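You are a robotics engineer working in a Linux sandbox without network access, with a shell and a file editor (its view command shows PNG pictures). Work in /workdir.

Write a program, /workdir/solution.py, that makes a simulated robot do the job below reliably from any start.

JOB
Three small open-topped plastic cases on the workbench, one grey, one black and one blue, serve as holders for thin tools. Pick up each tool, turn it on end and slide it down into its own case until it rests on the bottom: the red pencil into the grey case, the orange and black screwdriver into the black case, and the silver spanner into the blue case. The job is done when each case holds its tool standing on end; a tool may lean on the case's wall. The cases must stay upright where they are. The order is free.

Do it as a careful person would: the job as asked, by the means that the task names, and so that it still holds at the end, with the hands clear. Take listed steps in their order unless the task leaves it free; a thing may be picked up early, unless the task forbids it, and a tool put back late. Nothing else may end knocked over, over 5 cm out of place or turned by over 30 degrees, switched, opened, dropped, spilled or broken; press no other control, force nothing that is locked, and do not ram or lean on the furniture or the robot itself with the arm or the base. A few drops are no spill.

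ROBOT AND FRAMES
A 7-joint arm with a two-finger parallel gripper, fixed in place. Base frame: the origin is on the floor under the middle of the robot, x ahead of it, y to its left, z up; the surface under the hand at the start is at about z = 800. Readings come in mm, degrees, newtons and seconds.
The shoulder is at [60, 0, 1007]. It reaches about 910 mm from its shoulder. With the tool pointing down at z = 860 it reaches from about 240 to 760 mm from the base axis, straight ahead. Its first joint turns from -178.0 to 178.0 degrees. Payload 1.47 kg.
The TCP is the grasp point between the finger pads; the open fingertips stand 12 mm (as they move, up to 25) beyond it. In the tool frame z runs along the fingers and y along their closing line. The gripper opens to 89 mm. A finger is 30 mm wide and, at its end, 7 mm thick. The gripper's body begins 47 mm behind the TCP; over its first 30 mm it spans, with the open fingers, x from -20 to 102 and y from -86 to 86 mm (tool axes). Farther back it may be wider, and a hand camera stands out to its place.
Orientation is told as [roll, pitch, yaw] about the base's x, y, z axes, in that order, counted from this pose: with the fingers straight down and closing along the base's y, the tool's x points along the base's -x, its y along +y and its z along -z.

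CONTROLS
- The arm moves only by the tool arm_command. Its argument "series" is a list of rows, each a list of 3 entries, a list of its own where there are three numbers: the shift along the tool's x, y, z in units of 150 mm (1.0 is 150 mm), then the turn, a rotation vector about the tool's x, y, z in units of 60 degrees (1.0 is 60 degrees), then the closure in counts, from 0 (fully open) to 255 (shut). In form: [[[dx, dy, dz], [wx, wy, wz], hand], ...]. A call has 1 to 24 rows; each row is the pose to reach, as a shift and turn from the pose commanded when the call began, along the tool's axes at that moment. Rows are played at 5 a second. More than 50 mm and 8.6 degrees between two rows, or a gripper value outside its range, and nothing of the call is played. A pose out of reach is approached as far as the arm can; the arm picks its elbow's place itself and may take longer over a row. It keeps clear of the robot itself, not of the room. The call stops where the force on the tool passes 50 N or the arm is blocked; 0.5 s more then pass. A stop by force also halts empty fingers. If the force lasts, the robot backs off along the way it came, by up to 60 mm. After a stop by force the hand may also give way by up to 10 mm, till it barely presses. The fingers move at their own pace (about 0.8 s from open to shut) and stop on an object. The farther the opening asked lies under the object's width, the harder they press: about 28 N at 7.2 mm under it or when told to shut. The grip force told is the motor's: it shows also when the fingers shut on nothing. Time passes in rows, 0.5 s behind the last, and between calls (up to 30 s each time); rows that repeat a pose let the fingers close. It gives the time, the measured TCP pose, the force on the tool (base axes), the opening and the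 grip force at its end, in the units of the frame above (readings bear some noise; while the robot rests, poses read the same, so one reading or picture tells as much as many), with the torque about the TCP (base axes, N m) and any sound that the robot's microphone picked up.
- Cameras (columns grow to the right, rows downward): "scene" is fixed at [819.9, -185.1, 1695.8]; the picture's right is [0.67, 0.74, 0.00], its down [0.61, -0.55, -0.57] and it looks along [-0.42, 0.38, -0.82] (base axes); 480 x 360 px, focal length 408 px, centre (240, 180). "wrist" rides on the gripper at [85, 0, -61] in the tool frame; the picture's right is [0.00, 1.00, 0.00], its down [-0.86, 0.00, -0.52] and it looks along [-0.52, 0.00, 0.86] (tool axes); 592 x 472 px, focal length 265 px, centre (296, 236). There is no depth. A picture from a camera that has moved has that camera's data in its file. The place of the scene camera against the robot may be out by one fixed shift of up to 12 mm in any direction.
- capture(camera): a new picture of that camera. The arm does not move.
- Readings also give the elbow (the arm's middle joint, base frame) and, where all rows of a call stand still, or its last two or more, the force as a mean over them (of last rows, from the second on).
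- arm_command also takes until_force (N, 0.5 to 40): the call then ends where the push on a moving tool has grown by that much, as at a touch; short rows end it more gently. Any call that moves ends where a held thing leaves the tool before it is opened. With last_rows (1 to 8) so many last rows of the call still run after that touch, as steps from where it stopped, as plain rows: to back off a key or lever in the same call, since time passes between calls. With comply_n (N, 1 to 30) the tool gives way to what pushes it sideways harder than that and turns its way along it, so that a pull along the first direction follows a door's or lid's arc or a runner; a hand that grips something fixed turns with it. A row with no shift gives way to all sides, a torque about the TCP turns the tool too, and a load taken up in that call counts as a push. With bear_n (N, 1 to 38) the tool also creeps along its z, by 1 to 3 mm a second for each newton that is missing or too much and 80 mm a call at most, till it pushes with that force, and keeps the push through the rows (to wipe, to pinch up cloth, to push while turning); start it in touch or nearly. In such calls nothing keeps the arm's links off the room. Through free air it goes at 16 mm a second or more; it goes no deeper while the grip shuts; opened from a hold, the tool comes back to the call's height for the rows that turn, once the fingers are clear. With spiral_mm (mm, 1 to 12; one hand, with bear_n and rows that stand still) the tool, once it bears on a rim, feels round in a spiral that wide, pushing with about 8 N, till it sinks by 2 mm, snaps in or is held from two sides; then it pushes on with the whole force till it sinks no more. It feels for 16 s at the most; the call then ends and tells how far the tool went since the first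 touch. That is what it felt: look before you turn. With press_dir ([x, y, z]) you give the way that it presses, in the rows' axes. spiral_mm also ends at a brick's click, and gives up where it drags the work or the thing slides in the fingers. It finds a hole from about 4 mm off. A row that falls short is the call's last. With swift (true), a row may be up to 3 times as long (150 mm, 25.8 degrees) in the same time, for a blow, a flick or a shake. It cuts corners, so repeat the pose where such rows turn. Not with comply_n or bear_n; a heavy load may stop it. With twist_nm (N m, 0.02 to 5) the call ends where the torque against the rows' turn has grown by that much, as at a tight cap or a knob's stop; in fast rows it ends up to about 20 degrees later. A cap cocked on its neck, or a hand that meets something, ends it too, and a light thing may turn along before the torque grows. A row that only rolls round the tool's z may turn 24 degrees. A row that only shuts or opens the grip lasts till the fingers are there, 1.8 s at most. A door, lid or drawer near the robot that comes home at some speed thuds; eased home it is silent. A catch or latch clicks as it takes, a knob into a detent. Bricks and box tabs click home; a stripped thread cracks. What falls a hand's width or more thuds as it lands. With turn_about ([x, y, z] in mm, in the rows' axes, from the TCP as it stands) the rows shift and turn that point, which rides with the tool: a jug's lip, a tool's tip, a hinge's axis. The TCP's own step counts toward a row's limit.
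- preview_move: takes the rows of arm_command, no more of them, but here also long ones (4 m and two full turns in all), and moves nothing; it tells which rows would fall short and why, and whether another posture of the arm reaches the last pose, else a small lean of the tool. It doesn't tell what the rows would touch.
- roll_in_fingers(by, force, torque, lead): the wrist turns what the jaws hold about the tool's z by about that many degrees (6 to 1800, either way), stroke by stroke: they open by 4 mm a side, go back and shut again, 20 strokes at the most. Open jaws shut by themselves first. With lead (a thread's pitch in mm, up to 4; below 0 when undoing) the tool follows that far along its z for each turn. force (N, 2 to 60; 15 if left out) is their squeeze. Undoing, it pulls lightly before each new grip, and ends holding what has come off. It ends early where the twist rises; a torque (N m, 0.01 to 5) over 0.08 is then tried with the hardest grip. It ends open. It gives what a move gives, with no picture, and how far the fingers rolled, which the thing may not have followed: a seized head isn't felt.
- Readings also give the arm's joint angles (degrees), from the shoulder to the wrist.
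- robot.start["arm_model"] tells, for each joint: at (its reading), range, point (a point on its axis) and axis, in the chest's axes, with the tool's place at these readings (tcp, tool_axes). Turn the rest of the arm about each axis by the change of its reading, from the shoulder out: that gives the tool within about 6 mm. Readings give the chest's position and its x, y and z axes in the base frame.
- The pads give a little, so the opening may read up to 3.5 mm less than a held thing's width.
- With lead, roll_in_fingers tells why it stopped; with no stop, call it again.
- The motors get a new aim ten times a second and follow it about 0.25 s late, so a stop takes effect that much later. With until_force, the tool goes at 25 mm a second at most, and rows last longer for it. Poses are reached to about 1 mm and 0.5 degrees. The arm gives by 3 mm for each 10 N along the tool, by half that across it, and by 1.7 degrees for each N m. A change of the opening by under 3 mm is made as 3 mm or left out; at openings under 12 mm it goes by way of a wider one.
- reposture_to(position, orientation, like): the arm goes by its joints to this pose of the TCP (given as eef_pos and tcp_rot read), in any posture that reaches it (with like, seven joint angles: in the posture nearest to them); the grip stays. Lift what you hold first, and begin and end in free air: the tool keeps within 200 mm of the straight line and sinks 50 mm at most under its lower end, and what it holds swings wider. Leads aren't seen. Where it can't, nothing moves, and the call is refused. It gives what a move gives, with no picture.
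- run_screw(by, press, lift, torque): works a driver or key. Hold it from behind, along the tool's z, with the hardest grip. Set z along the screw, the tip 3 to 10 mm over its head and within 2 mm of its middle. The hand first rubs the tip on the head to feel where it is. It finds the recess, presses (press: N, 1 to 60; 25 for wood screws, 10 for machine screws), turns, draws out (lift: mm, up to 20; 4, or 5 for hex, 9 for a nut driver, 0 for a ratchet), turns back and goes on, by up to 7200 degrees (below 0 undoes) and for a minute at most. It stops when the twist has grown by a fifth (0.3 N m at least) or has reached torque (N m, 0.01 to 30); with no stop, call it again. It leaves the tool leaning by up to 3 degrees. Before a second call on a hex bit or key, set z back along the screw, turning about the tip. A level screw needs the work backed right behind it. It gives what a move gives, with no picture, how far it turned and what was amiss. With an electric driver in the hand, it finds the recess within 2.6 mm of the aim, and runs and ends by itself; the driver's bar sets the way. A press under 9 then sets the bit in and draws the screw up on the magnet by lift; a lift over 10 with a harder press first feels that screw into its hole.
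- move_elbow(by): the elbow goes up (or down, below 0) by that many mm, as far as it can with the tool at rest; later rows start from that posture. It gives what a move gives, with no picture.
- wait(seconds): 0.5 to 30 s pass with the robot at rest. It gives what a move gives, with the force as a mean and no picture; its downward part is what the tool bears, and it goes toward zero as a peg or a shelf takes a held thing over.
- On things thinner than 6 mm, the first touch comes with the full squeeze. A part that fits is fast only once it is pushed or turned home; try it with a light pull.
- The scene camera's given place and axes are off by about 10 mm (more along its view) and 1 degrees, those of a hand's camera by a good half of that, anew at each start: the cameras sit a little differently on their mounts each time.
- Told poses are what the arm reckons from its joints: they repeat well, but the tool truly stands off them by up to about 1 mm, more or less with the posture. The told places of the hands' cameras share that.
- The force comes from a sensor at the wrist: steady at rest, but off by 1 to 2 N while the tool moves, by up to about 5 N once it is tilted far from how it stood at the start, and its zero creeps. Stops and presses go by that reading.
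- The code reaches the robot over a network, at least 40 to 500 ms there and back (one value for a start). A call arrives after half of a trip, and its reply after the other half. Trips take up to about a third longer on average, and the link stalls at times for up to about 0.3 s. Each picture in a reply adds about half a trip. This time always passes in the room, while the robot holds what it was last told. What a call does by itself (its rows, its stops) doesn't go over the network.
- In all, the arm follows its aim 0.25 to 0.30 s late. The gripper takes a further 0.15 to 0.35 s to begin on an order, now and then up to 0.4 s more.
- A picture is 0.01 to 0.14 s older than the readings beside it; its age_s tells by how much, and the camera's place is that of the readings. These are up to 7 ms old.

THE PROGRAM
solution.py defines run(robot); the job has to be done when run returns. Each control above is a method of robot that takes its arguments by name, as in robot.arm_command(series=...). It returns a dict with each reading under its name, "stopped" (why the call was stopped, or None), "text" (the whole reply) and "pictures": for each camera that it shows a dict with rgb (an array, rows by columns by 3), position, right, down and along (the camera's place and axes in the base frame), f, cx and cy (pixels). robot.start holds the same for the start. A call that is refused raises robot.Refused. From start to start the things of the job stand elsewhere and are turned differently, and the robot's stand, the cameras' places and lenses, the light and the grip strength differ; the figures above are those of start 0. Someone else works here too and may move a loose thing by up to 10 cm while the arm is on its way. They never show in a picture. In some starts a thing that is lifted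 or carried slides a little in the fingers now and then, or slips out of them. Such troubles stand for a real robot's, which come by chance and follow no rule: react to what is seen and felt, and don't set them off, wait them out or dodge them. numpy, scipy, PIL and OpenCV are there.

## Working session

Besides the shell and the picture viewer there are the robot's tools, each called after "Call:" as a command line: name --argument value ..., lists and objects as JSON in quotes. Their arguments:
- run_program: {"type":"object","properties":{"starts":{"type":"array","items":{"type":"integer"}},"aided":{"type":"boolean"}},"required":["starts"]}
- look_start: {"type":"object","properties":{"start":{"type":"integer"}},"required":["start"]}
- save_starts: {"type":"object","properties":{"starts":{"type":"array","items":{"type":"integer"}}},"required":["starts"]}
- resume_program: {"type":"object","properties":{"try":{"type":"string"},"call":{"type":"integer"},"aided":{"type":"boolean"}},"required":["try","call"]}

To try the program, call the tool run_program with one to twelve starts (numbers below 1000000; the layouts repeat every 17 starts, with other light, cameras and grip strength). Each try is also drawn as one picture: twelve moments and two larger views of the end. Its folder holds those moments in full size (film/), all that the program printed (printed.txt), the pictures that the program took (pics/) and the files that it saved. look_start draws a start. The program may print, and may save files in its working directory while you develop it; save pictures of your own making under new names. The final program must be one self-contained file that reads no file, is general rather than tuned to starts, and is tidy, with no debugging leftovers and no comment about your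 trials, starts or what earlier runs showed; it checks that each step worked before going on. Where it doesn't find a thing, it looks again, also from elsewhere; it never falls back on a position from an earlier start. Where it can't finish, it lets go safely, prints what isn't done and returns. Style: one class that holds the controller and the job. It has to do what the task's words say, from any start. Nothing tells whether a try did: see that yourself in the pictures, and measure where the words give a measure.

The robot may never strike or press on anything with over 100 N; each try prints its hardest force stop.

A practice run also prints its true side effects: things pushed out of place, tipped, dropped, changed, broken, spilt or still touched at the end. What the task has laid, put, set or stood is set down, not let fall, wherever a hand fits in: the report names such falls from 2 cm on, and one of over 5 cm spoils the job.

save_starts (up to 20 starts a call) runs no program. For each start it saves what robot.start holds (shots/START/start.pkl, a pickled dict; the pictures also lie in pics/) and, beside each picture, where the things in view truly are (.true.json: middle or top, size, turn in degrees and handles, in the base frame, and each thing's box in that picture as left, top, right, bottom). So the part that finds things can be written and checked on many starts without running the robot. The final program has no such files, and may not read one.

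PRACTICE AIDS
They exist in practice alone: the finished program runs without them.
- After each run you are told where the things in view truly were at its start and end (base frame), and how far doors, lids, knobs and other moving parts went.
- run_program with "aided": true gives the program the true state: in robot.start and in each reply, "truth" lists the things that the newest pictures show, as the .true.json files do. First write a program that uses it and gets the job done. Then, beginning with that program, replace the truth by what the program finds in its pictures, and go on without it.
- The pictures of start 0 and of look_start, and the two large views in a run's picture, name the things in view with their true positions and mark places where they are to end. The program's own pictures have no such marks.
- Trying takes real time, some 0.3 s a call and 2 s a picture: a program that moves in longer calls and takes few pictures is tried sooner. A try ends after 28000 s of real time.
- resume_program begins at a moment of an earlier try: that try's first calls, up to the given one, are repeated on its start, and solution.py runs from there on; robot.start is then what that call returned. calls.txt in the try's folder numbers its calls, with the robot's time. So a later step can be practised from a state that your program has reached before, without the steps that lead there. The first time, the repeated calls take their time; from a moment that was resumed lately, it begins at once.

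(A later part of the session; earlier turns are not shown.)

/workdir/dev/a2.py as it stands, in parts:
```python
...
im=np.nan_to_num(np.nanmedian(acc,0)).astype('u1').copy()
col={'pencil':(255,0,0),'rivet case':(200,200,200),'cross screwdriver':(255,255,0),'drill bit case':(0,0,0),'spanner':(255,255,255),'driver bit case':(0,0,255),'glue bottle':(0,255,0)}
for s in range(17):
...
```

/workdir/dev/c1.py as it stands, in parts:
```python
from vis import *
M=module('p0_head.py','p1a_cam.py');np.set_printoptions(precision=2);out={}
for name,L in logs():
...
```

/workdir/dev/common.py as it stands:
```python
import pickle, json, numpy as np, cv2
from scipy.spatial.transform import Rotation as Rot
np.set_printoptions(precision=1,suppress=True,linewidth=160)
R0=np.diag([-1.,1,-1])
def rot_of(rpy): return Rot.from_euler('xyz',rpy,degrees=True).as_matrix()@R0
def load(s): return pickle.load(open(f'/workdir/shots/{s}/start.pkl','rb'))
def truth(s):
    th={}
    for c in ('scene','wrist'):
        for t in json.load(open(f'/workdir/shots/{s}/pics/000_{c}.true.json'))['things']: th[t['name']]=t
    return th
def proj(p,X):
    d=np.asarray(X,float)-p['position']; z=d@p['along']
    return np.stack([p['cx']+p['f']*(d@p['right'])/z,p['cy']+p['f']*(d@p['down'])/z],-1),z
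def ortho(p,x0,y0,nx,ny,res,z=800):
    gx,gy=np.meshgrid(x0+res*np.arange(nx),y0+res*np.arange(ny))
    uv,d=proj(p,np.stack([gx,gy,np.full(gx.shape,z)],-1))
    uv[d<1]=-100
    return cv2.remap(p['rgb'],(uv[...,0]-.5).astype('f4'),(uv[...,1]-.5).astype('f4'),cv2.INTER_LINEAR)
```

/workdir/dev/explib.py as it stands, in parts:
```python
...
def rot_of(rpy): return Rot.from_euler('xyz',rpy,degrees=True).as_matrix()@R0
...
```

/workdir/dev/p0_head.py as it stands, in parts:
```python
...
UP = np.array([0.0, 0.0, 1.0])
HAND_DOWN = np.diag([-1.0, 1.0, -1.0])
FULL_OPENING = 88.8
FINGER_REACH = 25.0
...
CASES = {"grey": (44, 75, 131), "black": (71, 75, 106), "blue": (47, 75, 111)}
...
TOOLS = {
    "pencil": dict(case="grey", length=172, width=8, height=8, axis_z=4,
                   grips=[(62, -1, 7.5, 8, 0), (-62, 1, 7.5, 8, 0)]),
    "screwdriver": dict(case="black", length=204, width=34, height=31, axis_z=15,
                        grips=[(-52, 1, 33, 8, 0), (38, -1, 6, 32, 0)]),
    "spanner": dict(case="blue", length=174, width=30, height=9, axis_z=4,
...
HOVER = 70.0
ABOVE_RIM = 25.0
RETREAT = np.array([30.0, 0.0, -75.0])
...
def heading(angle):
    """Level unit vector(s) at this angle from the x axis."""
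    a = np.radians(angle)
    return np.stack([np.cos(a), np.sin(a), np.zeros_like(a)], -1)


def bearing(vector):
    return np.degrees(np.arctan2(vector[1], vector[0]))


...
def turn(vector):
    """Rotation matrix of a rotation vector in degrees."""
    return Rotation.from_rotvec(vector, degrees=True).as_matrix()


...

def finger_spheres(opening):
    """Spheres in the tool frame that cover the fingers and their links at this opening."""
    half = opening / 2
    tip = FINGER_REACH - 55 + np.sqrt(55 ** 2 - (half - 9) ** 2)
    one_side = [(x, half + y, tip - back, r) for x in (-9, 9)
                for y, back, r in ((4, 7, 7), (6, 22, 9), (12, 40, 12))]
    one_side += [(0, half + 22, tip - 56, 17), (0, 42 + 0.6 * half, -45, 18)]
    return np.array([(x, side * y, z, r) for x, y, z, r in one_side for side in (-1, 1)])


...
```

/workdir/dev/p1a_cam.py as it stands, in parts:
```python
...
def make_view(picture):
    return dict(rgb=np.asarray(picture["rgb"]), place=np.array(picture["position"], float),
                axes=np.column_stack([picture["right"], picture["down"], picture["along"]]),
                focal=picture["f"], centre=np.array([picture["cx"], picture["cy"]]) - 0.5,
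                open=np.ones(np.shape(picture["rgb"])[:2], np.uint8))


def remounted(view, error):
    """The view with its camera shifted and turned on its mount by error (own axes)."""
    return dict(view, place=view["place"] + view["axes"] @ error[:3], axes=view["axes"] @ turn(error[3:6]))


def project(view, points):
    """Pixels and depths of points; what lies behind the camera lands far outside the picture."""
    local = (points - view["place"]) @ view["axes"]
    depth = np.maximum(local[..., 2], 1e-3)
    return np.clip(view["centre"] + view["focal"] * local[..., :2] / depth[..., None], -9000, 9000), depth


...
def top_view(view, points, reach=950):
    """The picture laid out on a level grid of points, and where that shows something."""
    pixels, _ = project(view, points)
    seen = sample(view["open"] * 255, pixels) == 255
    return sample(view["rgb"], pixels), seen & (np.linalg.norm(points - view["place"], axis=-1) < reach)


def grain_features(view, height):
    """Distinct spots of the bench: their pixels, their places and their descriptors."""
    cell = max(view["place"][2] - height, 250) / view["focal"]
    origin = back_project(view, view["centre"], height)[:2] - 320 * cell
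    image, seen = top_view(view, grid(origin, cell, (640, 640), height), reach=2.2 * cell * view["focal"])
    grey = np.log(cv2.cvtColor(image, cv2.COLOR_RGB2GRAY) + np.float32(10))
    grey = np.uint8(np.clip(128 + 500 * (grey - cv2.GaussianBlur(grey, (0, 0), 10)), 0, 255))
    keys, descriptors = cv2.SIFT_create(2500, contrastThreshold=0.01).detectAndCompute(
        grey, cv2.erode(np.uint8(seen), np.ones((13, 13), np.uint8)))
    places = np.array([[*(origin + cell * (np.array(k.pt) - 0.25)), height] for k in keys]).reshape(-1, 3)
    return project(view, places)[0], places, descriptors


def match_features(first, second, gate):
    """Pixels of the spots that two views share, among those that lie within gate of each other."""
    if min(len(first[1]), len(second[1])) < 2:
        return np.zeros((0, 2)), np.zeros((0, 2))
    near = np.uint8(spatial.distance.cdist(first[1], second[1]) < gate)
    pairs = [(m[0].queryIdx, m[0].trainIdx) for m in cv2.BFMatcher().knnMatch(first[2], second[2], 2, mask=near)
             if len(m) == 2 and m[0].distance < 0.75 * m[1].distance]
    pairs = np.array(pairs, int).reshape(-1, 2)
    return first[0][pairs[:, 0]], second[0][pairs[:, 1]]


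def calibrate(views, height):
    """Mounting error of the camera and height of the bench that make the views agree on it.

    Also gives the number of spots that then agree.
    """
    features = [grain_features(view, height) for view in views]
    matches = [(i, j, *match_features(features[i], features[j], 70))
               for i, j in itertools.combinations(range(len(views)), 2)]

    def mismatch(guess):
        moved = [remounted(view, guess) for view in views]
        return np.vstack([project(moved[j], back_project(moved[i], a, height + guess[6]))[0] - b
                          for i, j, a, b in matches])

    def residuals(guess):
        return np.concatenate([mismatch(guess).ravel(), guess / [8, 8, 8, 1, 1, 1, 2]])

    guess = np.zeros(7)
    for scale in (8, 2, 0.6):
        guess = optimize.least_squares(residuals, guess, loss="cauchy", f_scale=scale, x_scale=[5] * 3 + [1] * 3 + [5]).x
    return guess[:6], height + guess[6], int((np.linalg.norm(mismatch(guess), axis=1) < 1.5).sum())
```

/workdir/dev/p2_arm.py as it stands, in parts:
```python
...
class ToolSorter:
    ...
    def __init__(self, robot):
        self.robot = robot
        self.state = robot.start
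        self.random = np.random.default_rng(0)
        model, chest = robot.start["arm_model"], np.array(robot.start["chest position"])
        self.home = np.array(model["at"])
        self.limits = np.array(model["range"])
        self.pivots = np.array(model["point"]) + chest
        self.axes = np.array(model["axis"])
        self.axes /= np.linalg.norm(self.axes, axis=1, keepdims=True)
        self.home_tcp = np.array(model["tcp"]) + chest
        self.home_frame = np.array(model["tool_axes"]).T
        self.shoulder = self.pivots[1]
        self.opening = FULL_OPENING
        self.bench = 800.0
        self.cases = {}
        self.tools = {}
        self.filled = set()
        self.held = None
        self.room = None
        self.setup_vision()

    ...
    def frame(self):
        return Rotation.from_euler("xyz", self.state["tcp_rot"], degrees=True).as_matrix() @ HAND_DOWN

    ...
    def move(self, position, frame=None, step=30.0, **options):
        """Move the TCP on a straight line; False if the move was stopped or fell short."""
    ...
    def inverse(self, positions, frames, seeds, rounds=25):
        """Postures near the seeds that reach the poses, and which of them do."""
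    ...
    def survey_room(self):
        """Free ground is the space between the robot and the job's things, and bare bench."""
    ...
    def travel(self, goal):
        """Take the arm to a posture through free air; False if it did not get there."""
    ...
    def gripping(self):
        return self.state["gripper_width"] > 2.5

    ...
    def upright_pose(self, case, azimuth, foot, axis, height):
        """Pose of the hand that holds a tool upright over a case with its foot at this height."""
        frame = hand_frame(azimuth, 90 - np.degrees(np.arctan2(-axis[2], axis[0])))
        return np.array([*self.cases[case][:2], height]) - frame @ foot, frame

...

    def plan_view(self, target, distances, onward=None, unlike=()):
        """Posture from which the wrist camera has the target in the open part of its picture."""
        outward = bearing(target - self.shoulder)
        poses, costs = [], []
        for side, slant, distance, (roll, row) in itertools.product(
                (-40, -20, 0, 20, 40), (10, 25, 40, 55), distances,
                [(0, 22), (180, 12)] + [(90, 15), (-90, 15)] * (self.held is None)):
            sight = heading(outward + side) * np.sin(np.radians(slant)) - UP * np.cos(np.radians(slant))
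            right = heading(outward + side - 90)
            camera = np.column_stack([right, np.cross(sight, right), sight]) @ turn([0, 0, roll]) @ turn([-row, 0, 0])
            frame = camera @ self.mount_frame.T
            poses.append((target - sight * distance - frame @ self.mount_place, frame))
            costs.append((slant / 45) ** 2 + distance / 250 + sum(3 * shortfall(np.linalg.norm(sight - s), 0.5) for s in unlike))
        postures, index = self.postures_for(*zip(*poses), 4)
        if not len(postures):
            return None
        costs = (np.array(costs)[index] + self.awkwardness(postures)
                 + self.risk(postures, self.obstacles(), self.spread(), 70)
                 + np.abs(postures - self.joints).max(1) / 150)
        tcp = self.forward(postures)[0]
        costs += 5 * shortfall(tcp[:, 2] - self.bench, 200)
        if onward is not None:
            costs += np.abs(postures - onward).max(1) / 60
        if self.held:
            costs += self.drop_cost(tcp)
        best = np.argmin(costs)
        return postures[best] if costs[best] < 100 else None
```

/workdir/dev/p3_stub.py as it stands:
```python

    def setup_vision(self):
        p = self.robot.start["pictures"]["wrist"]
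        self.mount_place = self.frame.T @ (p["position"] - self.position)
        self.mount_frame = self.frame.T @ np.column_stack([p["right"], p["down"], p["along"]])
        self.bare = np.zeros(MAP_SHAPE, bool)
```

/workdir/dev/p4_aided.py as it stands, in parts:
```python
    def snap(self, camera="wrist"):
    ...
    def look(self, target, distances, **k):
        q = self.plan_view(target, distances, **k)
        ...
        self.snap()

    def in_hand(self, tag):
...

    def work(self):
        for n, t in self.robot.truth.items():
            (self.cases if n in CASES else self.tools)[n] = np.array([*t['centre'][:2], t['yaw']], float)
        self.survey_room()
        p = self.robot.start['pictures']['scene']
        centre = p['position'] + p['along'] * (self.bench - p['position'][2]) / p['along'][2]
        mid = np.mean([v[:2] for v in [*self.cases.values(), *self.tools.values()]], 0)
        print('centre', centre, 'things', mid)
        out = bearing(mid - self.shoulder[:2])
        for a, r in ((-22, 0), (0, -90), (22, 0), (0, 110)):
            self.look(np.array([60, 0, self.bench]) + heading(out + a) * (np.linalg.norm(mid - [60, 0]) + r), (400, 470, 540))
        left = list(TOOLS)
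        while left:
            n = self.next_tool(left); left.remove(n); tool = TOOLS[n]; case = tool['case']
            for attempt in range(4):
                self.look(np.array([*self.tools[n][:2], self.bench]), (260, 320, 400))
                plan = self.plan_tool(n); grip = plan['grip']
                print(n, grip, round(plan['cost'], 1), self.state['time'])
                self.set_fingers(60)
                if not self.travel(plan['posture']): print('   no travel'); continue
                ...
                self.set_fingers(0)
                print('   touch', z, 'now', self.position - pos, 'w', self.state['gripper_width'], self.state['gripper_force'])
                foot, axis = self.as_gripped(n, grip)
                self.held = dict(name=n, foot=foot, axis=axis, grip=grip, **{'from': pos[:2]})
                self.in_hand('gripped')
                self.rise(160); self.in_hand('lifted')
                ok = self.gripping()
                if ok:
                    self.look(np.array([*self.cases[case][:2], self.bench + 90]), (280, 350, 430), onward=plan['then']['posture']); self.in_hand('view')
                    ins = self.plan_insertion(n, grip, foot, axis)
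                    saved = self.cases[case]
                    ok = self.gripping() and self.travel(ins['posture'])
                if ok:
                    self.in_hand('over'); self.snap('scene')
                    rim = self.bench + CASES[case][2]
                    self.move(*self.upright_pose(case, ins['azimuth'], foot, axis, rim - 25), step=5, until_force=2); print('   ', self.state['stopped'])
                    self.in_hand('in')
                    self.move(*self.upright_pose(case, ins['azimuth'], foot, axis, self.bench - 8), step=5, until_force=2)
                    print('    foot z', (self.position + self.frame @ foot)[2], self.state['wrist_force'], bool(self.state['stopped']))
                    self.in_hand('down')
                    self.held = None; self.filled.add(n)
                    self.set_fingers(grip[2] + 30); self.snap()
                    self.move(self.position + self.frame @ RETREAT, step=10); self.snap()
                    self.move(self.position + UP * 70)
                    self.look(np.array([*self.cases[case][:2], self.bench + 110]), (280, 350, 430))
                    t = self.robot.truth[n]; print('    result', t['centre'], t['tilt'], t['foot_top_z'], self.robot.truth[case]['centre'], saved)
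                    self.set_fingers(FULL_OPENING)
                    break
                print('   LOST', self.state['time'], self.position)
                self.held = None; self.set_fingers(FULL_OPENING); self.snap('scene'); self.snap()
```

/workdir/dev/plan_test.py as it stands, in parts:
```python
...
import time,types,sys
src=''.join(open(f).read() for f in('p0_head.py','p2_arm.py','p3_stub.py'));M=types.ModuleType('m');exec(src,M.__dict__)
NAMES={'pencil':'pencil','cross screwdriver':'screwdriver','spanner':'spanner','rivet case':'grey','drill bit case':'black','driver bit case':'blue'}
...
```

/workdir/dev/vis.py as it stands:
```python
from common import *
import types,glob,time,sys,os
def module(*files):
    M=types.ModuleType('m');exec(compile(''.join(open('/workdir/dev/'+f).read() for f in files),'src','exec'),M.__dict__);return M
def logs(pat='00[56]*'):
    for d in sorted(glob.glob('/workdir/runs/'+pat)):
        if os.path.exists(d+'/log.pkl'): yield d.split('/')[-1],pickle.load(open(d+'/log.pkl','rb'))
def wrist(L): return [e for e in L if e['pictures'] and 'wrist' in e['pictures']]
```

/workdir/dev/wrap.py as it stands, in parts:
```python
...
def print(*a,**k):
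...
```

View /workdir/view/t.png

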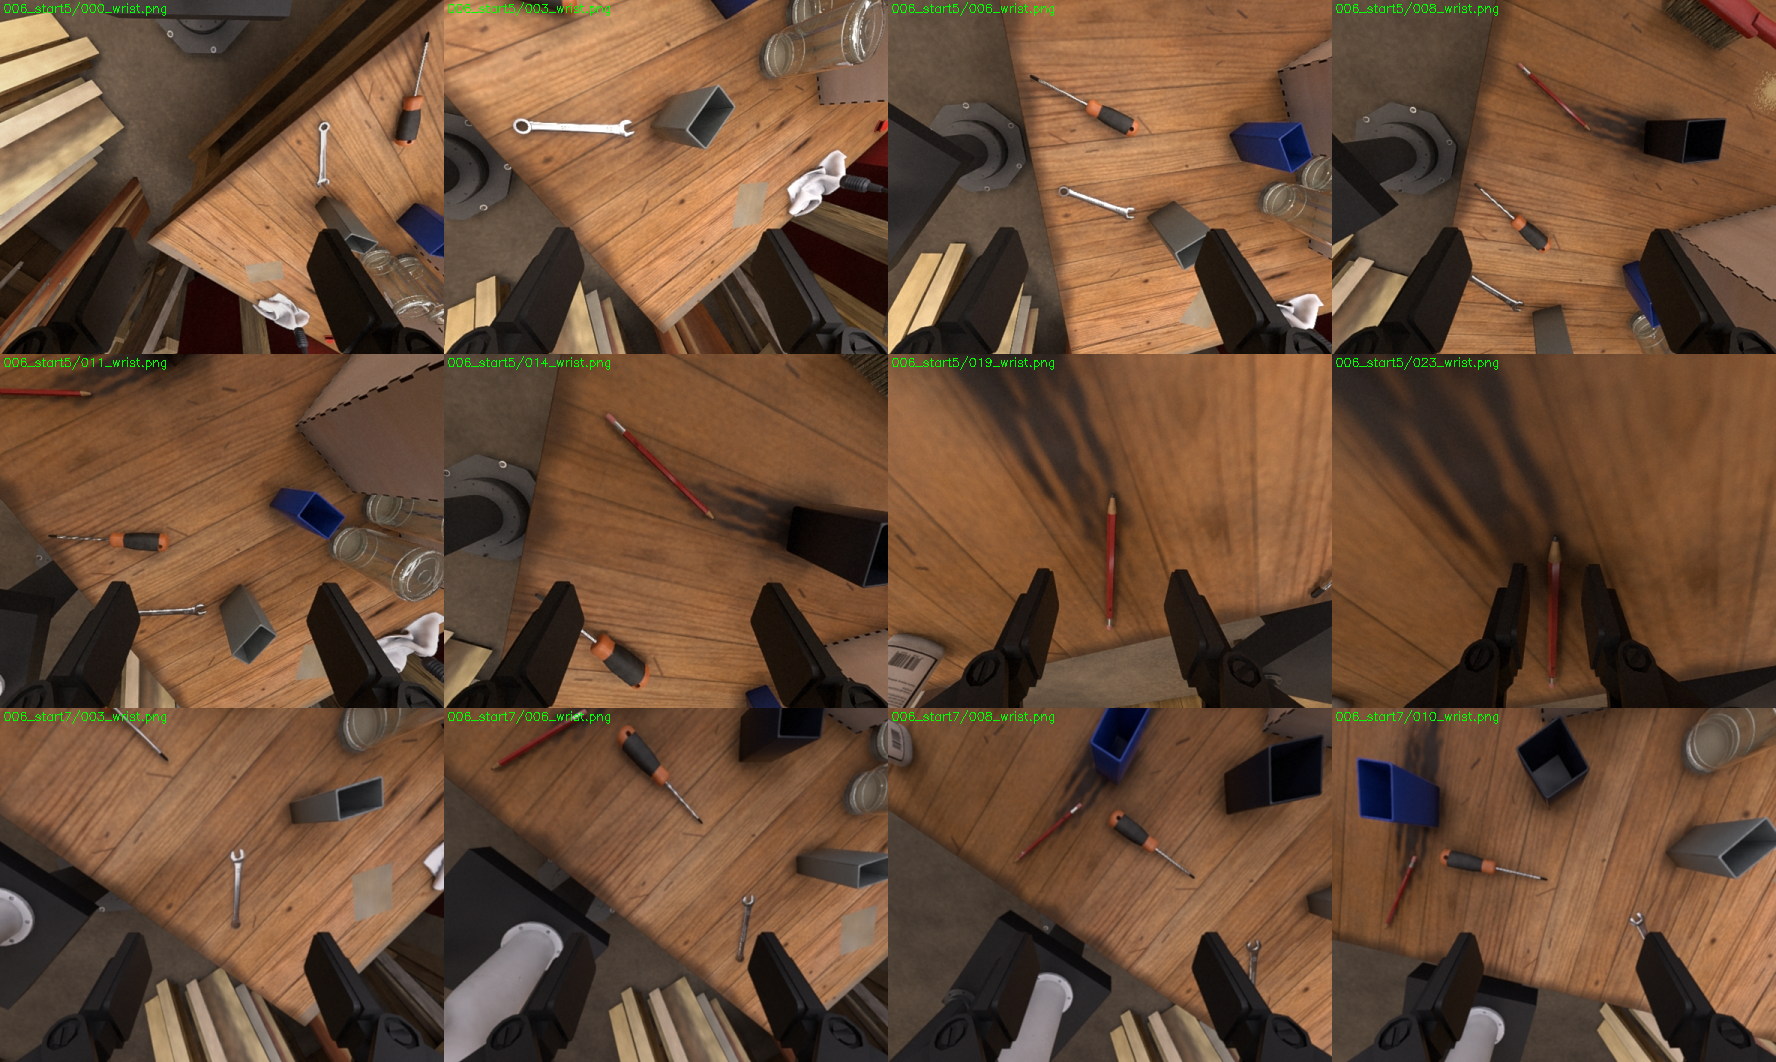

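```bash
cd /workdir/dev; python3 - <<'E'
def sub(f,a,b):
    s=open(f).read();assert a in s,a;open(f,'w').write(s.replace(a,b))
sub('p1a_cam.py','''def calibrate(views, height):
    """Mounting error of the camera and height of the bench that make the views agree on it.

    Also gives the number of spots that then agree.
    """
    features = [grain_features(view, height) for view in views]''','''def calibrate(views):
    """Mounting error of the camera that makes the views agree, and how many spots then do."""
    features = [grain_features(view) for view in views]''')
sub('p1a_cam.py','a, height + guess[6])','a, BENCH)')
sub('p1a_cam.py','guess / [8, 8, 8, 1, 1, 1, 2]','guess / [8, 8, 8, 1, 1, 1]')
sub('p1a_cam.py','np.zeros(7)','np.zeros(6)')
sub('p1a_cam.py',', x_scale=[5] * 3 + [1] * 3 + [5]','')
sub('p1a_cam.py','return guess[:6], height + guess[6], int','return guess, int')
sub('p1a_cam.py','error[3:6]','error[3:]')
s=open('p1a_cam.py').read();i=s.index('def grain_features');j=s.index('def match_features')
s=s[:i]+s[i:j].replace('view, height)','view)').replace('height','BENCH')+s[j:];open('p1a_cam.py','w').write(s)
sub('p0_head.py','FULL_OPENING =','BENCH = 800.0\nFULL_OPENING =')
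sub('p2_arm.py','        self.bench = 800.0\n','')
for f in('p2_arm.py','p4_aided.py'): sub(f,'self.bench','BENCH')
E
cat >> vis.py <<'E'
def cal(M,name,L):
    f='/workdir/dev/cal.pkl';C=pickle.load(open(f,'rb')) if os.path.exists(f) else {}
    if name not in C:
        W=wrist(L);C[name]=M.calibrate([M.make_view(w['pictures']['wrist']) for w in W[:1]+[w for w in W[1:] if w['state']['eef_pos'][2]>1000 and w['state']['gripper_width']>50][:8]])[0];pickle.dump(C,open(f,'wb'))
    return C[name]
def view(M,e,err):
    v=M.remounted(M.make_view(e['pictures']['wrist']),err)
    if hasattr(M,'hide_hand'): M.hide_hand(v,np.array(e['state']['eef_pos']),rot_of(e['state']['tcp_rot']),e['state']['gripper_width'])
    return v
E
rm cal.pkl; cat >> p1a_cam.py <<'E'


def hide_hand(view, position, frame, opening):
    """Mark the pixels that the gripper covers in a view of the wrist camera."""
    half = opening / 2
    tip = finger_tip(opening) + 1
    blocks = [((-17, 17), (side * (half - 1), side * (half + 9)), (tip - 45, tip)) for side in (-1, 1)]
    blocks += [((-17, 17), (side * (half + 3), side * (half + 16)), (tip - 50, tip - 12)) for side in (-1, 1)]
    blocks += [((-17, 17), (side * (half + 3), side * (half + 32)), (-50, tip - 36)) for side in (-1, 1)]
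    blocks += [((-17, 17), (side * 20, side * (half + 52)), (-55, -34)) for side in (-1, 1)]
    blocks.append(((-20, 20), (-56, 56), (-55, -34)))
    for block in blocks:
        pixels, _ = project(view, position + np.array(list(itertools.product(*block))) @ frame.T)
        cv2.fillConvexPoly(view["open"], cv2.convexHull(np.int32(np.round(pixels))), 0)
E
python3 - <<'E'
def sub(f,a,b):
    s=open(f).read();assert a in s,a;open(f,'w').write(s.replace(a,b))
sub('p0_head.py','''def finger_spheres(opening):''','''def finger_tip(opening):
    """How far the fingertips stand beyond the TCP at this opening."""
    return FINGER_REACH - 55 + np.sqrt(55 ** 2 - (opening / 2 - 9) ** 2)


def finger_spheres(opening):''')
sub('p0_head.py','''    half = opening / 2
    tip = FINGER_REACH - 55 + np.sqrt(55 ** 2 - (half - 9) ** 2)
''','''    half, tip = opening / 2, finger_tip(opening)
''')
E
cat > c2.py <<'E'
from vis import *
M=module('p0_head.py','p1a_cam.py');np.set_printoptions(precision=2)
parts={'pencil':{'red':(-50,65,0),'ferrule':(-71,-61,0),'wood':(-80,80,14)},'screwdriver':{'grip':(-65,-25,0),'butt':(-98,-90,0),'collar':(-8,6,0),'shaft':(25,80,0)},'spanner':{'shank':(-55,50,0)}}
S={};strips={n:[] for n in parts};masks=[]
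for name,L in logs():
    err=cal(M,name,L);cnt={}
    for k,e in enumerate(wrist(L)):
        v=view(M,e,err)
        if name[-2:] in('t0','13') and k in(0,6,7,9): im=v['rgb'].copy();im[...,1][v['open']==0]+=60;masks.append(cv2.resize(im,None,fx=.6,fy=.6))
        for n,t in e['truth'].items():
            if n not in parts or t['centre'][2]>820 or (e['held'] and e['held']['name']==n): continue
            u=M.heading(float(t['yaw']));w=M.heading(t['yaw']-90.);c=np.array(t['centre'])
            s,y=np.meshgrid(np.arange(-115,115,1.),np.arange(-22,22.1,1.))
            im,seen=M.top_view(v,c+s[...,None]*u+y[...,None]*w,600)
            if seen[15:30].mean()<.99: continue
            if cnt.get(n,0)<3 and k%2==0: cnt[n]=cnt.get(n,0)+1;strips[n].append(im)
            for p,(a,b,o) in parts[n].items():
                x=np.log(im[22+o,115+a:115+b]+8.);S.setdefault((n,p),[]).append(np.median(np.c_[x[:,0]-x[:,1],x[:,1]-x[:,2],x.mean(1)],0))
for k,v in S.items(): print(k,len(v),*np.percentile(v,[2,50,98],axis=0).T)
cols=[]
for n in parts:
    l=(strips[n]+[strips[n][0]*0]*30)[:28];cols+=[np.vstack(l[:14]),np.vstack(l[14:])]
im=np.hstack(cols);m=np.vstack([np.hstack(masks[:4]),np.hstack(masks[4:8])])
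cv2.imwrite('../view/t.png',np.vstack([im,m[:,:im.shape[1]]])[...,::-1])
E
OMP_NUM_THREADS=1 python3 c2.py
```

```text
('screwdriver', 'grip') 73 [-0.01  0.05  0.09] [-0.05  0.02  0.1 ] [3.77 4.23 4.49]
('screwdriver', 'butt') 73 [0.03 0.46 0.81] [-0.02  0.32  0.64] [3.32 4.48 5.06]
('screwdriver', 'collar') 73 [0.08 0.46 0.64] [0.02 0.31 0.57] [3.9  4.77 5.22]
('screwdriver', 'shaft') 73 [0.01 0.16 0.32] [-0.02  0.1   0.4 ] [4.1  4.71 5.45]
('spanner', 'shank') 72 [-0.03  0.03  0.2 ] [-0.28  0.01  0.08] [4.13 5.14 5.57]
('pencil', 'red') 64 [0.36 0.96 1.3 ] [-0.04  0.09  0.26] [3.82 4.24 4.91]
('pencil', 'ferrule') 64 [-0.02  0.07  0.95] [-0.09  0.01  0.32] [4.14 5.03 5.56]
('pencil', 'wood') 64 [0.29 0.37 0.41] [0.27 0.38 0.51] [4.15 4.47 4.75]
```

View /workdir/view/t.png

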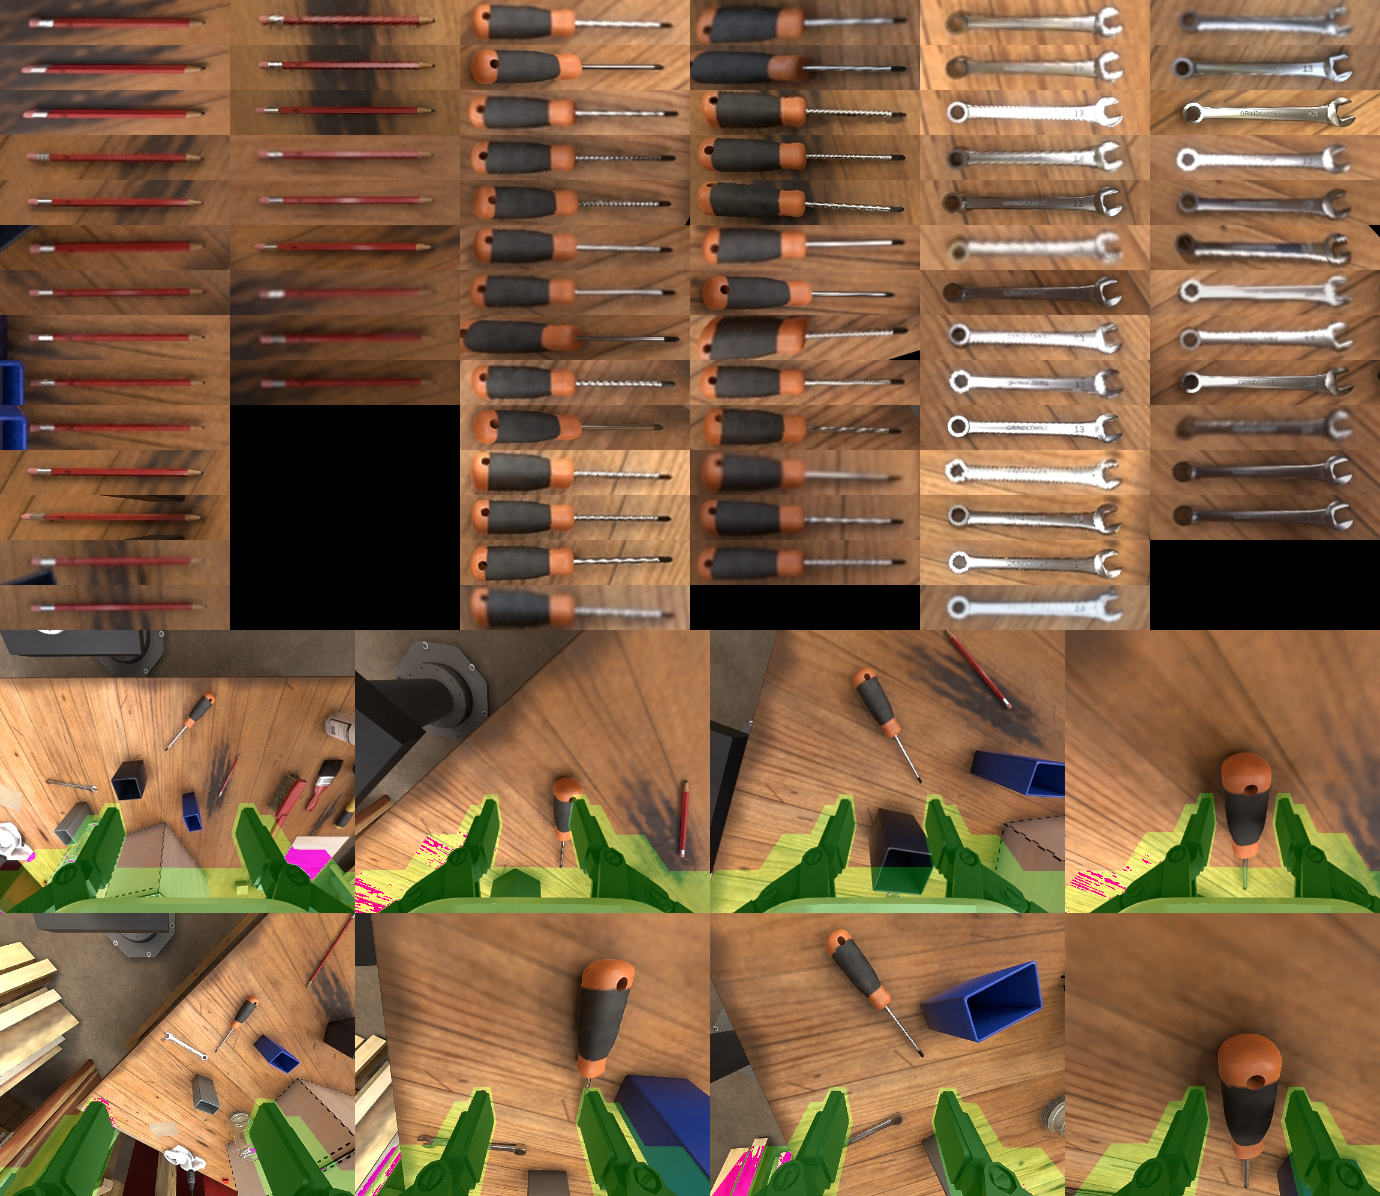

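```bash
cd /workdir/dev; python3 - <<'E'
from common import *
for s in range(17):
    d=load(s);p=d['pictures']['scene'];c=p['position']+p['along']*(800-p['position'][2])/p['along'][2]
    b=lambda v:np.degrees(np.arctan2(v[1],v[0]-60));T=[t['centre'] for n,t in truth(s).items() if n!='glue bottle']
    a=[b(t)-b(c) for t in T];r=[np.hypot(t[0]-60,t[1]) for t in T]
    print(s,'aim r %.0f  rel %.0f..%.0f  r %.0f..%.0f'%(np.hypot(c[0]-60,c[1]),min(a),max(a),min(r),max(r)),end=' | ' if s%2==0 else '\n')
def sub(f,a,b):
    s=open(f).read();assert a in s,a;open(f,'w').write(s.replace(a,b))
sub('p1a_cam.py','''(-50, tip - 36)) for''','''(-55, tip - 38)) for''')
sub('p1a_cam.py','''    blocks += [((-17, 17), (side * 20, side * (half + 52)), (-55, -34)) for side in (-1, 1)]
    blocks.append(((-20, 20), (-56, 56), (-55, -34)))''','''    blocks += [((-17, 17), (side * (half + 10), side * (half + 52)), (-55, -36)) for side in (-1, 1)]
    blocks.append(((-20, 20), (-56, 56), (-55, -45)))''')
s=open('p4_aided.py').read()
i=s.index('    def work');j=s.index('        left = list(TOOLS)')
s=s[:i]+'''    def work(self):
        self.survey_room()
        p = self.robot.start['pictures']['scene']
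        centre = p['position'] + p['along'] * (BENCH - p['position'][2]) / p['along'][2]
        out = bearing(centre - self.shoulder)
        for a, r, roll in ((-28, 560, 0), (-5, 600, 180), (22, 560, 0), (-8, 680, 0)):
            self.look(np.array([60, 0, BENCH]) + heading(out + a) * r, (460, 530, 600), rolls=[roll])
        for n, t in self.robot.truth.items():
            (self.cases if n in CASES else self.tools)[n] = np.array([*t['centre'][:2], t['yaw']], float)
        self.survey_room()
'''+s[j:]
s=s.replace('''                    saved = self.cases[case]
                    ok = self.gripping() and self.travel(ins['posture'])
                if ok:
''','''                    saved = self.cases[case]
                    over, fr = self.upright_pose(case, ins['azimuth'], foot, axis, BENCH + CASES[case][2] + ABOVE_RIM)
                    short = over - heading(ins['azimuth']) * 110 + UP * 10
                    q, r = self.inverse(short, fr, ins['posture'])
                    ok = self.gripping() and self.travel(q[0])
                if ok:
                    self.in_hand('short'); self.snap('scene')
                    t = self.robot.truth[n]; c = self.frame.T @ (t['centre'] - self.position)
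                    if abs(c[2] - foot[2]) > 5 and t['tilt'] != 90 and n != 'screwdriver':
                        a = np.arctan2(c[2] - foot[2], 8 - c[0]); axis = np.array([np.cos(a), 0, -np.sin(a)]); foot = c * [1, 0, 1] - axis * tool['length'] / 2
                    ok = self.move(*self.upright_pose(case, ins['azimuth'], foot, axis, BENCH + CASES[case][2] + ABOVE_RIM), step=20)
                if ok:
''').replace("self.in_hand('over'); self.snap('scene')","self.in_hand('over')")
open('p4_aided.py','w').write(s)
sub('p2_arm.py','onward=None, unlike=()):','onward=None, unlike=(), rolls=(0, 180, 90, -90)):')
sub('p2_arm.py','''        for side, slant, distance, (roll, row) in itertools.product(
                (-40, -20, 0, 20, 40), (10, 25, 40, 55), distances,
                [(0, 22), (180, 12)] + [(90, 15), (-90, 15)] * (self.held is None)):
''','''        for side, slant, distance, roll in itertools.product(
                (-40, -20, 0, 20, 40), (10, 25, 40, 55), distances, rolls):
''')
sub('p2_arm.py','turn([-row, 0, 0])','turn([-20 if self.held else -12, 0, 0])')
sub('p0_head.py','ABOVE_RIM = 25.0','ABOVE_RIM = 35.0')
sub('p4_aided.py',"onward=plan['then']['posture'])","onward=plan['then']['posture'], rolls=(0, 180))")
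E
cd ..; cat dev/p0_head.py dev/p2_arm.py dev/p3_stub.py dev/p4_aided.py dev/wrap.py > solution.py
```

```text
0 aim r 379  rel -44..14  r 432..661 | 1 aim r 703  rel -5..39  r 531..824
2 aim r 503  rel -36..9  r 432..743 | 3 aim r 321  rel -24..48  r 333..650
4 aim r 417  rel -20..17  r 548..821 | 5 aim r 704  rel -46..1  r 489..850
6 aim r 675  rel -20..47  r 452..719 | 7 aim r 457  rel -48..25  r 408..667
8 aim r 422  rel -56..10  r 357..664 | 9 aim r 535  rel 12..45  r 468..788
10 aim r 591  rel 10..43  r 415..802 | 11 aim r 511  rel -43..2  r 380..680
12 aim r 492  rel -35..12  r 488..718 | 13 aim r 596  rel -5..41  r 502..833
14 aim r 686  rel -29..11  r 543..844 | 15 aim r 484  rel 2..44  r 529..806
16 aim r 473  rel -43..4  r 380..692 | 
```

Call:
run_program --starts '[6,8,9,11,12,15,16,19,24,34,41,58]' --aided true

```text
start 6: the program ran to its end; ended at 203 s after 143 calls; force stops 0; side effects: none; picture: runs/007_start6/film.png
truly, at the start (base frame, mm): pencil middle [81.0, 512.0, 804.0], turned -98.0 degrees; rivet case middle [639.0, 426.0, 865.0], turned 11.0 degrees; cross screwdriver middle [288.0, 390.0, 815.0], turned -171.0 degrees; drill bit case middle [229.0, 658.0, 853.0], turned 154.0 degrees; spanner middle [527.0, 169.0, 804.0], turned 177.0 degrees; driver bit case middle [398.0, 504.0, 855.0], turned -161.0 degrees
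truly, at the end (base frame, mm): pencil middle [649.0, 426.0, 890.0], turned 178.0 degrees; rivet case middle [639.0, 426.0, 865.0], turned 11.0 degrees; cross screwdriver middle [223.0, 653.0, 905.0], turned -137.0 degrees; drill bit case middle [228.0, 657.0, 853.0], turned 154.0 degrees; spanner middle [393.0, 526.0, 887.0], turned 101.0 degrees; driver bit case middle [398.0, 505.0, 855.0], turned -161.0 degrees; feeder jar middle [775.0, 450.0, 886.0], turned -135.0 degrees; feeder jar lid middle [775.0, 450.0, 807.0], turned -135.0 degrees; feeder jar middle [810.0, 558.0, 886.0], turned -135.0 degrees; feeder jar lid middle [810.0, 558.0, 807.0], turned -135.0 degrees

start 8: the program ran to its end; ended at 242 s after 145 calls; force stops 0; side effects: none; picture: runs/007_start8/film.png
truly, at the start (base frame, mm): pencil middle [334.0, 336.0, 804.0], turned -56.0 degrees; rivet case middle [650.0, -153.0, 865.0], turned -35.0 degrees; cross screwdriver middle [383.0, 153.0, 815.0], turned 40.0 degrees; drill bit case middle [642.0, 320.0, 853.0], turned 12.0 degrees; spanner middle [528.0, -19.0, 804.0], turned -76.0 degrees; driver bit case middle [581.0, 183.0, 855.0], turned -121.0 degrees
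truly, at the end (base frame, mm): pencil middle [651.0, -154.0, 890.0], turned 140.0 degrees; rivet case middle [650.0, -153.0, 865.0], turned -35.0 degrees; cross screwdriver middle [644.0, 319.0, 905.0], turned -177.0 degrees; drill bit case middle [642.0, 320.0, 853.0], turned 12.0 degrees; spanner middle [608.0, 183.0, 887.0], turned 179.0 degrees; driver bit case middle [582.0, 182.0, 855.0], turned -121.0 degrees; feeder jar middle [766.0, -130.0, 886.0], turned 180.0 degrees; feeder jar middle [867.0, -78.0, 886.0], turned 180.0 degrees; feeder jar lid middle [766.0, -130.0, 807.0], turned 180.0 degrees; hive frame middle [972.0, 243.0, 1194.0], turned -155.0 degrees; lower nuc lid middle [1003.0, 176.0, 1056.0], turned -155.0 degrees; upper nuc box middle [1003.0, 176.0, 1188.0], turned -155.0 degrees; hive frame middle [987.0, 209.0, 1194.0], turned -155.0 degrees

start 9: the program ran to its end; ended at 215 s after 138 calls; force stops 0; side effects: none; picture: runs/007_start9/film.png
truly, at the start (base frame, mm): pencil middle [351.0, 408.0, 804.0], turned 81.0 degrees; rivet case middle [795.0, 284.0, 865.0], turned 94.0 degrees; cross screwdriver middle [431.0, 285.0, 815.0], turned -130.0 degrees; drill bit case middle [619.0, 530.0, 853.0], turned -81.0 degrees; spanner middle [573.0, 277.0, 804.0], turned -100.0 degrees; driver bit case middle [701.0, 359.0, 855.0], turned 69.0 degrees
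truly, at the end (base frame, mm): pencil middle [776.0, 272.0, 887.0], turned 32.0 degrees; rivet case middle [795.0, 284.0, 865.0], turned 94.0 degrees; cross screwdriver middle [607.0, 510.0, 890.0], turned 60.0 degrees; drill bit case middle [619.0, 529.0, 853.0], turned -79.0 degrees; spanner middle [683.0, 360.0, 880.0], turned -178.0 degrees; driver bit case middle [697.0, 360.0, 855.0], turned 72.0 degrees; feeder jar middle [881.0, 414.0, 886.0], turned -135.0 degrees; feeder jar middle [916.0, 523.0, 886.0], turned -135.0 degrees; feeder jar lid middle [881.0, 414.0, 807.0], turned -135.0 degrees; feeder jar lid middle [916.0, 523.0, 807.0], turned -135.0 degrees

start 11: the program ran to its end; ended at 190 s after 129 calls; force stops 0; side effects: none; picture: runs/007_start11/film.png
truly, at the start (base frame, mm): pencil middle [498.0, 320.0, 804.0], turned -119.0 degrees; rivet case middle [701.0, -96.0, 865.0], turned 148.0 degrees; cross screwdriver middle [426.0, 101.0, 815.0], turned -92.0 degrees; drill bit case middle [572.0, 121.0, 853.0], turned -154.0 degrees; spanner middle [529.0, -47.0, 804.0], turned -94.0 degrees; driver bit case middle [670.0, 300.0, 855.0], turned -71.0 degrees
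truly, at the end (base frame, mm): pencil middle [701.0, -95.0, 890.0], turned -157.0 degrees; rivet case middle [701.0, -96.0, 865.0], turned 148.0 degrees; cross screwdriver middle [568.0, 123.0, 905.0], turned 150.0 degrees; drill bit case middle [572.0, 121.0, 853.0], turned -153.0 degrees; spanner middle [636.0, 300.0, 880.0], turned 174.0 degrees; driver bit case middle [650.0, 289.0, 855.0], turned -80.0 degrees; feeder jar middle [816.0, -80.0, 886.0], turned 180.0 degrees

start 12: the program ran to its end; ended at 225 s after 138 calls; force stops 0; side effects: none; picture: runs/007_start12/film.png
truly, at the start (base frame, mm): pencil middle [333.0, 506.0, 804.0], turned 70.0 degrees; rivet case middle [664.0, 195.0, 865.0], turned -140.0 degrees; cross screwdriver middle [562.0, 312.0, 815.0], turned -25.0 degrees; drill bit case middle [486.0, 480.0, 853.0], turned -35.0 degrees; spanner middle [532.0, 123.0, 804.0], turned 142.0 degrees; driver bit case middle [626.0, 442.0, 855.0], turned 95.0 degrees
truly, at the end (base frame, mm): pencil middle [669.0, 173.0, 887.0], turned 104.0 degrees; rivet case middle [664.0, 195.0, 865.0], turned -140.0 degrees; cross screwdriver middle [466.0, 477.0, 888.0], turned 19.0 degrees; drill bit case middle [486.0, 481.0, 853.0], turned -35.0 degrees; spanner middle [637.0, 435.0, 880.0], turned -22.0 degrees; driver bit case middle [627.0, 441.0, 855.0], turned 96.0 degrees; feeder jar middle [846.0, 379.0, 886.0], turned -135.0 degrees; feeder jar lid middle [846.0, 379.0, 807.0], turned -135.0 degrees; feeder jar middle [880.0, 487.0, 886.0], turned -135.0 degrees

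start 15: the program ran to its end; ended at 192 s after 130 calls; force stops 0; side effects: none; picture: runs/007_start15/film.png
truly, at the start (base frame, mm): pencil middle [278.0, 622.0, 804.0], turned 22.0 degrees; rivet case middle [713.0, 354.0, 865.0], turned 96.0 degrees; cross screwdriver middle [390.0, 413.0, 815.0], turned -148.0 degrees; drill bit case middle [409.0, 726.0, 853.0], turned 89.0 degrees; spanner middle [577.0, 357.0, 804.0], turned 123.0 degrees; driver bit case middle [528.0, 629.0, 855.0], turned 178.0 degrees
truly, at the end (base frame, mm): pencil middle [735.0, 346.0, 887.0], turned 160.0 degrees; rivet case middle [713.0, 354.0, 865.0], turned 96.0 degrees; cross screwdriver middle [396.0, 716.0, 886.0], turned 43.0 degrees; drill bit case middle [409.0, 726.0, 853.0], turned 89.0 degrees; spanner middle [537.0, 641.0, 879.0], turned 58.0 degrees; driver bit case middle [529.0, 630.0, 855.0], turned 179.0 degrees; feeder jar middle [881.0, 556.0, 886.0], turned -135.0 degrees; feeder jar lid middle [881.0, 556.0, 807.0], turned -135.0 degrees

start 16: the program ran to its end; ended at 249 s after 140 calls; force stops 0; side effects: none; picture: runs/007_start16/film.png
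truly, at the start (base frame, mm): pencil middle [397.0, -175.0, 804.0], turned -176.0 degrees; rivet case middle [525.0, -512.0, 865.0], turned 175.0 degrees; cross screwdriver middle [352.0, -388.0, 815.0], turned -175.0 degrees; drill bit case middle [718.0, -147.0, 853.0], turned -169.0 degrees; spanner middle [372.0, -523.0, 804.0], turned -137.0 degrees; driver bit case middle [560.0, -278.0, 855.0], turned 96.0 degrees
truly, at the end (base frame, mm): pencil middle [524.0, -510.0, 890.0], turned -169.0 degrees; rivet case middle [525.0, -512.0, 865.0], turned 175.0 degrees; drill bit case middle [717.0, -146.0, 853.0], turned -168.0 degrees; spanner middle [540.0, -294.0, 887.0], turned 35.0 degrees; driver bit case middle [560.0, -278.0, 855.0], turned 96.0 degrees

start 19: the program ran to its end; ended at 233 s after 136 calls; force stops 0; side effects: none; picture: runs/007_start19/film.png
truly, at the start (base frame, mm): pencil middle [161.0, 552.0, 804.0], turned -10.0 degrees; rivet case middle [601.0, 455.0, 865.0], turned -153.0 degrees; cross screwdriver middle [247.0, 389.0, 815.0], turned -127.0 degrees; drill bit case middle [321.0, 696.0, 853.0], turned 93.0 degrees; spanner middle [469.0, 284.0, 804.0], turned 118.0 degrees; driver bit case middle [363.0, 530.0, 855.0], turned 133.0 degrees
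truly, at the end (base frame, mm): pencil middle [584.0, 469.0, 887.0], turned -31.0 degrees; rivet case middle [601.0, 455.0, 865.0], turned -153.0 degrees; cross screwdriver middle [317.0, 691.0, 905.0], turned -133.0 degrees; drill bit case middle [320.0, 695.0, 853.0], turned 93.0 degrees; spanner middle [376.0, 532.0, 880.0], turned 15.0 degrees; driver bit case middle [364.0, 531.0, 855.0], turned 132.0 degrees; feeder jar middle [775.0, 450.0, 886.0], turned -135.0 degrees

start 24: the program ran to its end; ended at 183 s after 130 calls; force stops 0; side effects: none; picture: runs/007_start24/film.png
truly, at the start (base frame, mm): pencil middle [409.0, 212.0, 804.0], turned 165.0 degrees; rivet case middle [647.0, -316.0, 865.0], turned -121.0 degrees; cross screwdriver middle [512.0, 31.0, 815.0], turned -88.0 degrees; drill bit case middle [692.0, -35.0, 853.0], turned -42.0 degrees; spanner middle [427.0, -323.0, 804.0], turned 42.0 degrees; driver bit case middle [592.0, 183.0, 855.0], turned 97.0 degrees
truly, at the end (base frame, mm): pencil middle [647.0, -316.0, 890.0], turned 123.0 degrees; rivet case middle [647.0, -316.0, 865.0], turned -121.0 degrees; cross screwdriver middle [686.0, -39.0, 905.0], turned -148.0 degrees; drill bit case middle [692.0, -35.0, 853.0], turned -42.0 degrees; spanner middle [613.0, 172.0, 888.0], turned -24.0 degrees; driver bit case middle [592.0, 183.0, 855.0], turned 97.0 degrees; feeder jar middle [816.0, -280.0, 886.0], turned 180.0 degrees; feeder jar middle [917.0, -228.0, 886.0], turned 180.0 degrees; feeder jar lid middle [816.0, -280.0, 807.0], turned 180.0 degrees; lower nuc lid middle [1053.0, 26.0, 1056.0], turned -155.0 degrees; upper nuc box middle [1053.0, 26.0, 1188.0], turned -155.0 degrees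; feeder jar lid middle [917.0, -228.0, 807.0], turned 180.0 degrees; hive frame middle [1022.0, 93.0, 1194.0], turned -155.0 degrees; hive frame middle [1037.0, 59.0, 1194.0], turned -155.0 degrees; hive frame middle [1054.0, 26.0, 1194.0], turned -155.0 degrees

start 34: the program ran to its end; ended at 210 s after 152 calls; force stops 0; side effects: none; picture: runs/007_start34/film.png
truly, at the start (base frame, mm): pencil middle [508.0, 484.0, 804.0], turned 166.0 degrees; rivet case middle [660.0, -52.0, 865.0], turned -81.0 degrees; cross screwdriver middle [332.0, 336.0, 815.0], turned -38.0 degrees; drill bit case middle [484.0, 170.0, 853.0], turned -84.0 degrees; spanner middle [543.0, -61.0, 804.0], turned 77.0 degrees; driver bit case middle [614.0, 360.0, 855.0], turned -73.0 degrees
truly, at the end (base frame, mm): pencil middle [659.0, -52.0, 890.0], turned -151.0 degrees; rivet case middle [660.0, -52.0, 865.0], turned -81.0 degrees; cross screwdriver middle [467.0, 178.0, 894.0], turned -11.0 degrees; drill bit case middle [484.0, 170.0, 853.0], turned -84.0 degrees; spanner middle [615.0, 348.0, 890.0], turned 83.0 degrees; driver bit case middle [615.0, 360.0, 855.0], turned -73.0 degrees; feeder jar middle [766.0, -30.0, 886.0], turned 180.0 degrees; feeder jar lid middle [766.0, -30.0, 807.0], turned 180.0 degrees; feeder jar middle [867.0, 22.0, 886.0], turned 180.0 degrees; sandpaper middle [595.0, -343.0, 801.0], its own corners [[674.0, -318.0, 800.0], [582.0, -261.0, 800.0], [516.0, -368.0, 800.0], [608.0, -424.0, 800.0]], 100% lying open; extension cord middle [834.0, -394.0, 1145.0]; feeder jar lid middle [867.0, 22.0, 807.0], turned 180.0 degrees

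start 41: the program ran to its end; ended at 178 s after 131 calls; force stops 0; side effects: none; picture: runs/007_start41/film.png
truly, at the start (base frame, mm): pencil middle [409.0, 212.0, 804.0], turned 165.0 degrees; rivet case middle [647.0, -316.0, 865.0], turned -121.0 degrees; cross screwdriver middle [512.0, 31.0, 815.0], turned -88.0 degrees; drill bit case middle [692.0, -35.0, 853.0], turned -42.0 degrees; spanner middle [427.0, -323.0, 804.0], turned 42.0 degrees; driver bit case middle [592.0, 183.0, 855.0], turned 97.0 degrees
truly, at the end (base frame, mm): pencil middle [659.0, -335.0, 888.0], turned -58.0 degrees; rivet case middle [647.0, -316.0, 865.0], turned -121.0 degrees; cross screwdriver middle [686.0, -39.0, 905.0], turned -148.0 degrees; drill bit case middle [692.0, -35.0, 853.0], turned -42.0 degrees; spanner middle [614.0, 173.0, 888.0], turned -26.0 degrees; driver bit case middle [593.0, 183.0, 855.0], turned 97.0 degrees; feeder jar middle [816.0, -280.0, 886.0], turned 180.0 degrees; feeder jar lid middle [816.0, -280.0, 807.0], turned 180.0 degrees; feeder jar middle [917.0, -228.0, 886.0], turned 180.0 degrees; feeder jar lid middle [917.0, -228.0, 807.0], turned 180.0 degrees

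start 58: the program ran to its end; ended at 230 s after 140 calls; force stops 0; side effects: none; picture: runs/007_start58/film.png
truly, at the start (base frame, mm): pencil middle [409.0, 212.0, 804.0], turned 165.0 degrees; rivet case middle [647.0, -316.0, 865.0], turned -121.0 degrees; cross screwdriver middle [512.0, 31.0, 815.0], turned -88.0 degrees; drill bit case middle [692.0, -35.0, 853.0], turned -42.0 degrees; spanner middle [427.0, -323.0, 804.0], turned 42.0 degrees; driver bit case middle [592.0, 183.0, 855.0], turned 97.0 degrees
truly, at the end (base frame, mm): pencil middle [647.0, -317.0, 890.0], turned 114.0 degrees; rivet case middle [647.0, -316.0, 865.0], turned -121.0 degrees; cross screwdriver middle [687.0, -39.0, 905.0], turned -146.0 degrees; drill bit case middle [692.0, -35.0, 853.0], turned -42.0 degrees; spanner middle [613.0, 179.0, 888.0], turned -8.0 degrees; driver bit case middle [593.0, 183.0, 855.0], turned 97.0 degrees; feeder jar middle [816.0, -280.0, 886.0], turned 180.0 degrees; feeder jar middle [917.0, -228.0, 886.0], turned 180.0 degrees; feeder jar lid middle [816.0, -280.0, 807.0], turned 180.0 degrees; feeder jar lid middle [917.0, -228.0, 807.0], turned 180.0 degrees; lower nuc lid middle [1053.0, 26.0, 1056.0], turned -155.0 degrees; upper nuc box middle [1053.0, 26.0, 1188.0], turned -155.0 degrees; hive frame middle [1037.0, 59.0, 1194.0], turned -155.0 degrees; hive frame middle [1022.0, 93.0, 1194.0], turned -155.0 degrees; hive frame middle [1054.0, 26.0, 1194.0], turned -155.0 degrees; hive frame middle [1068.0, -8.0, 1194.0], turned -155.0 degrees
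```

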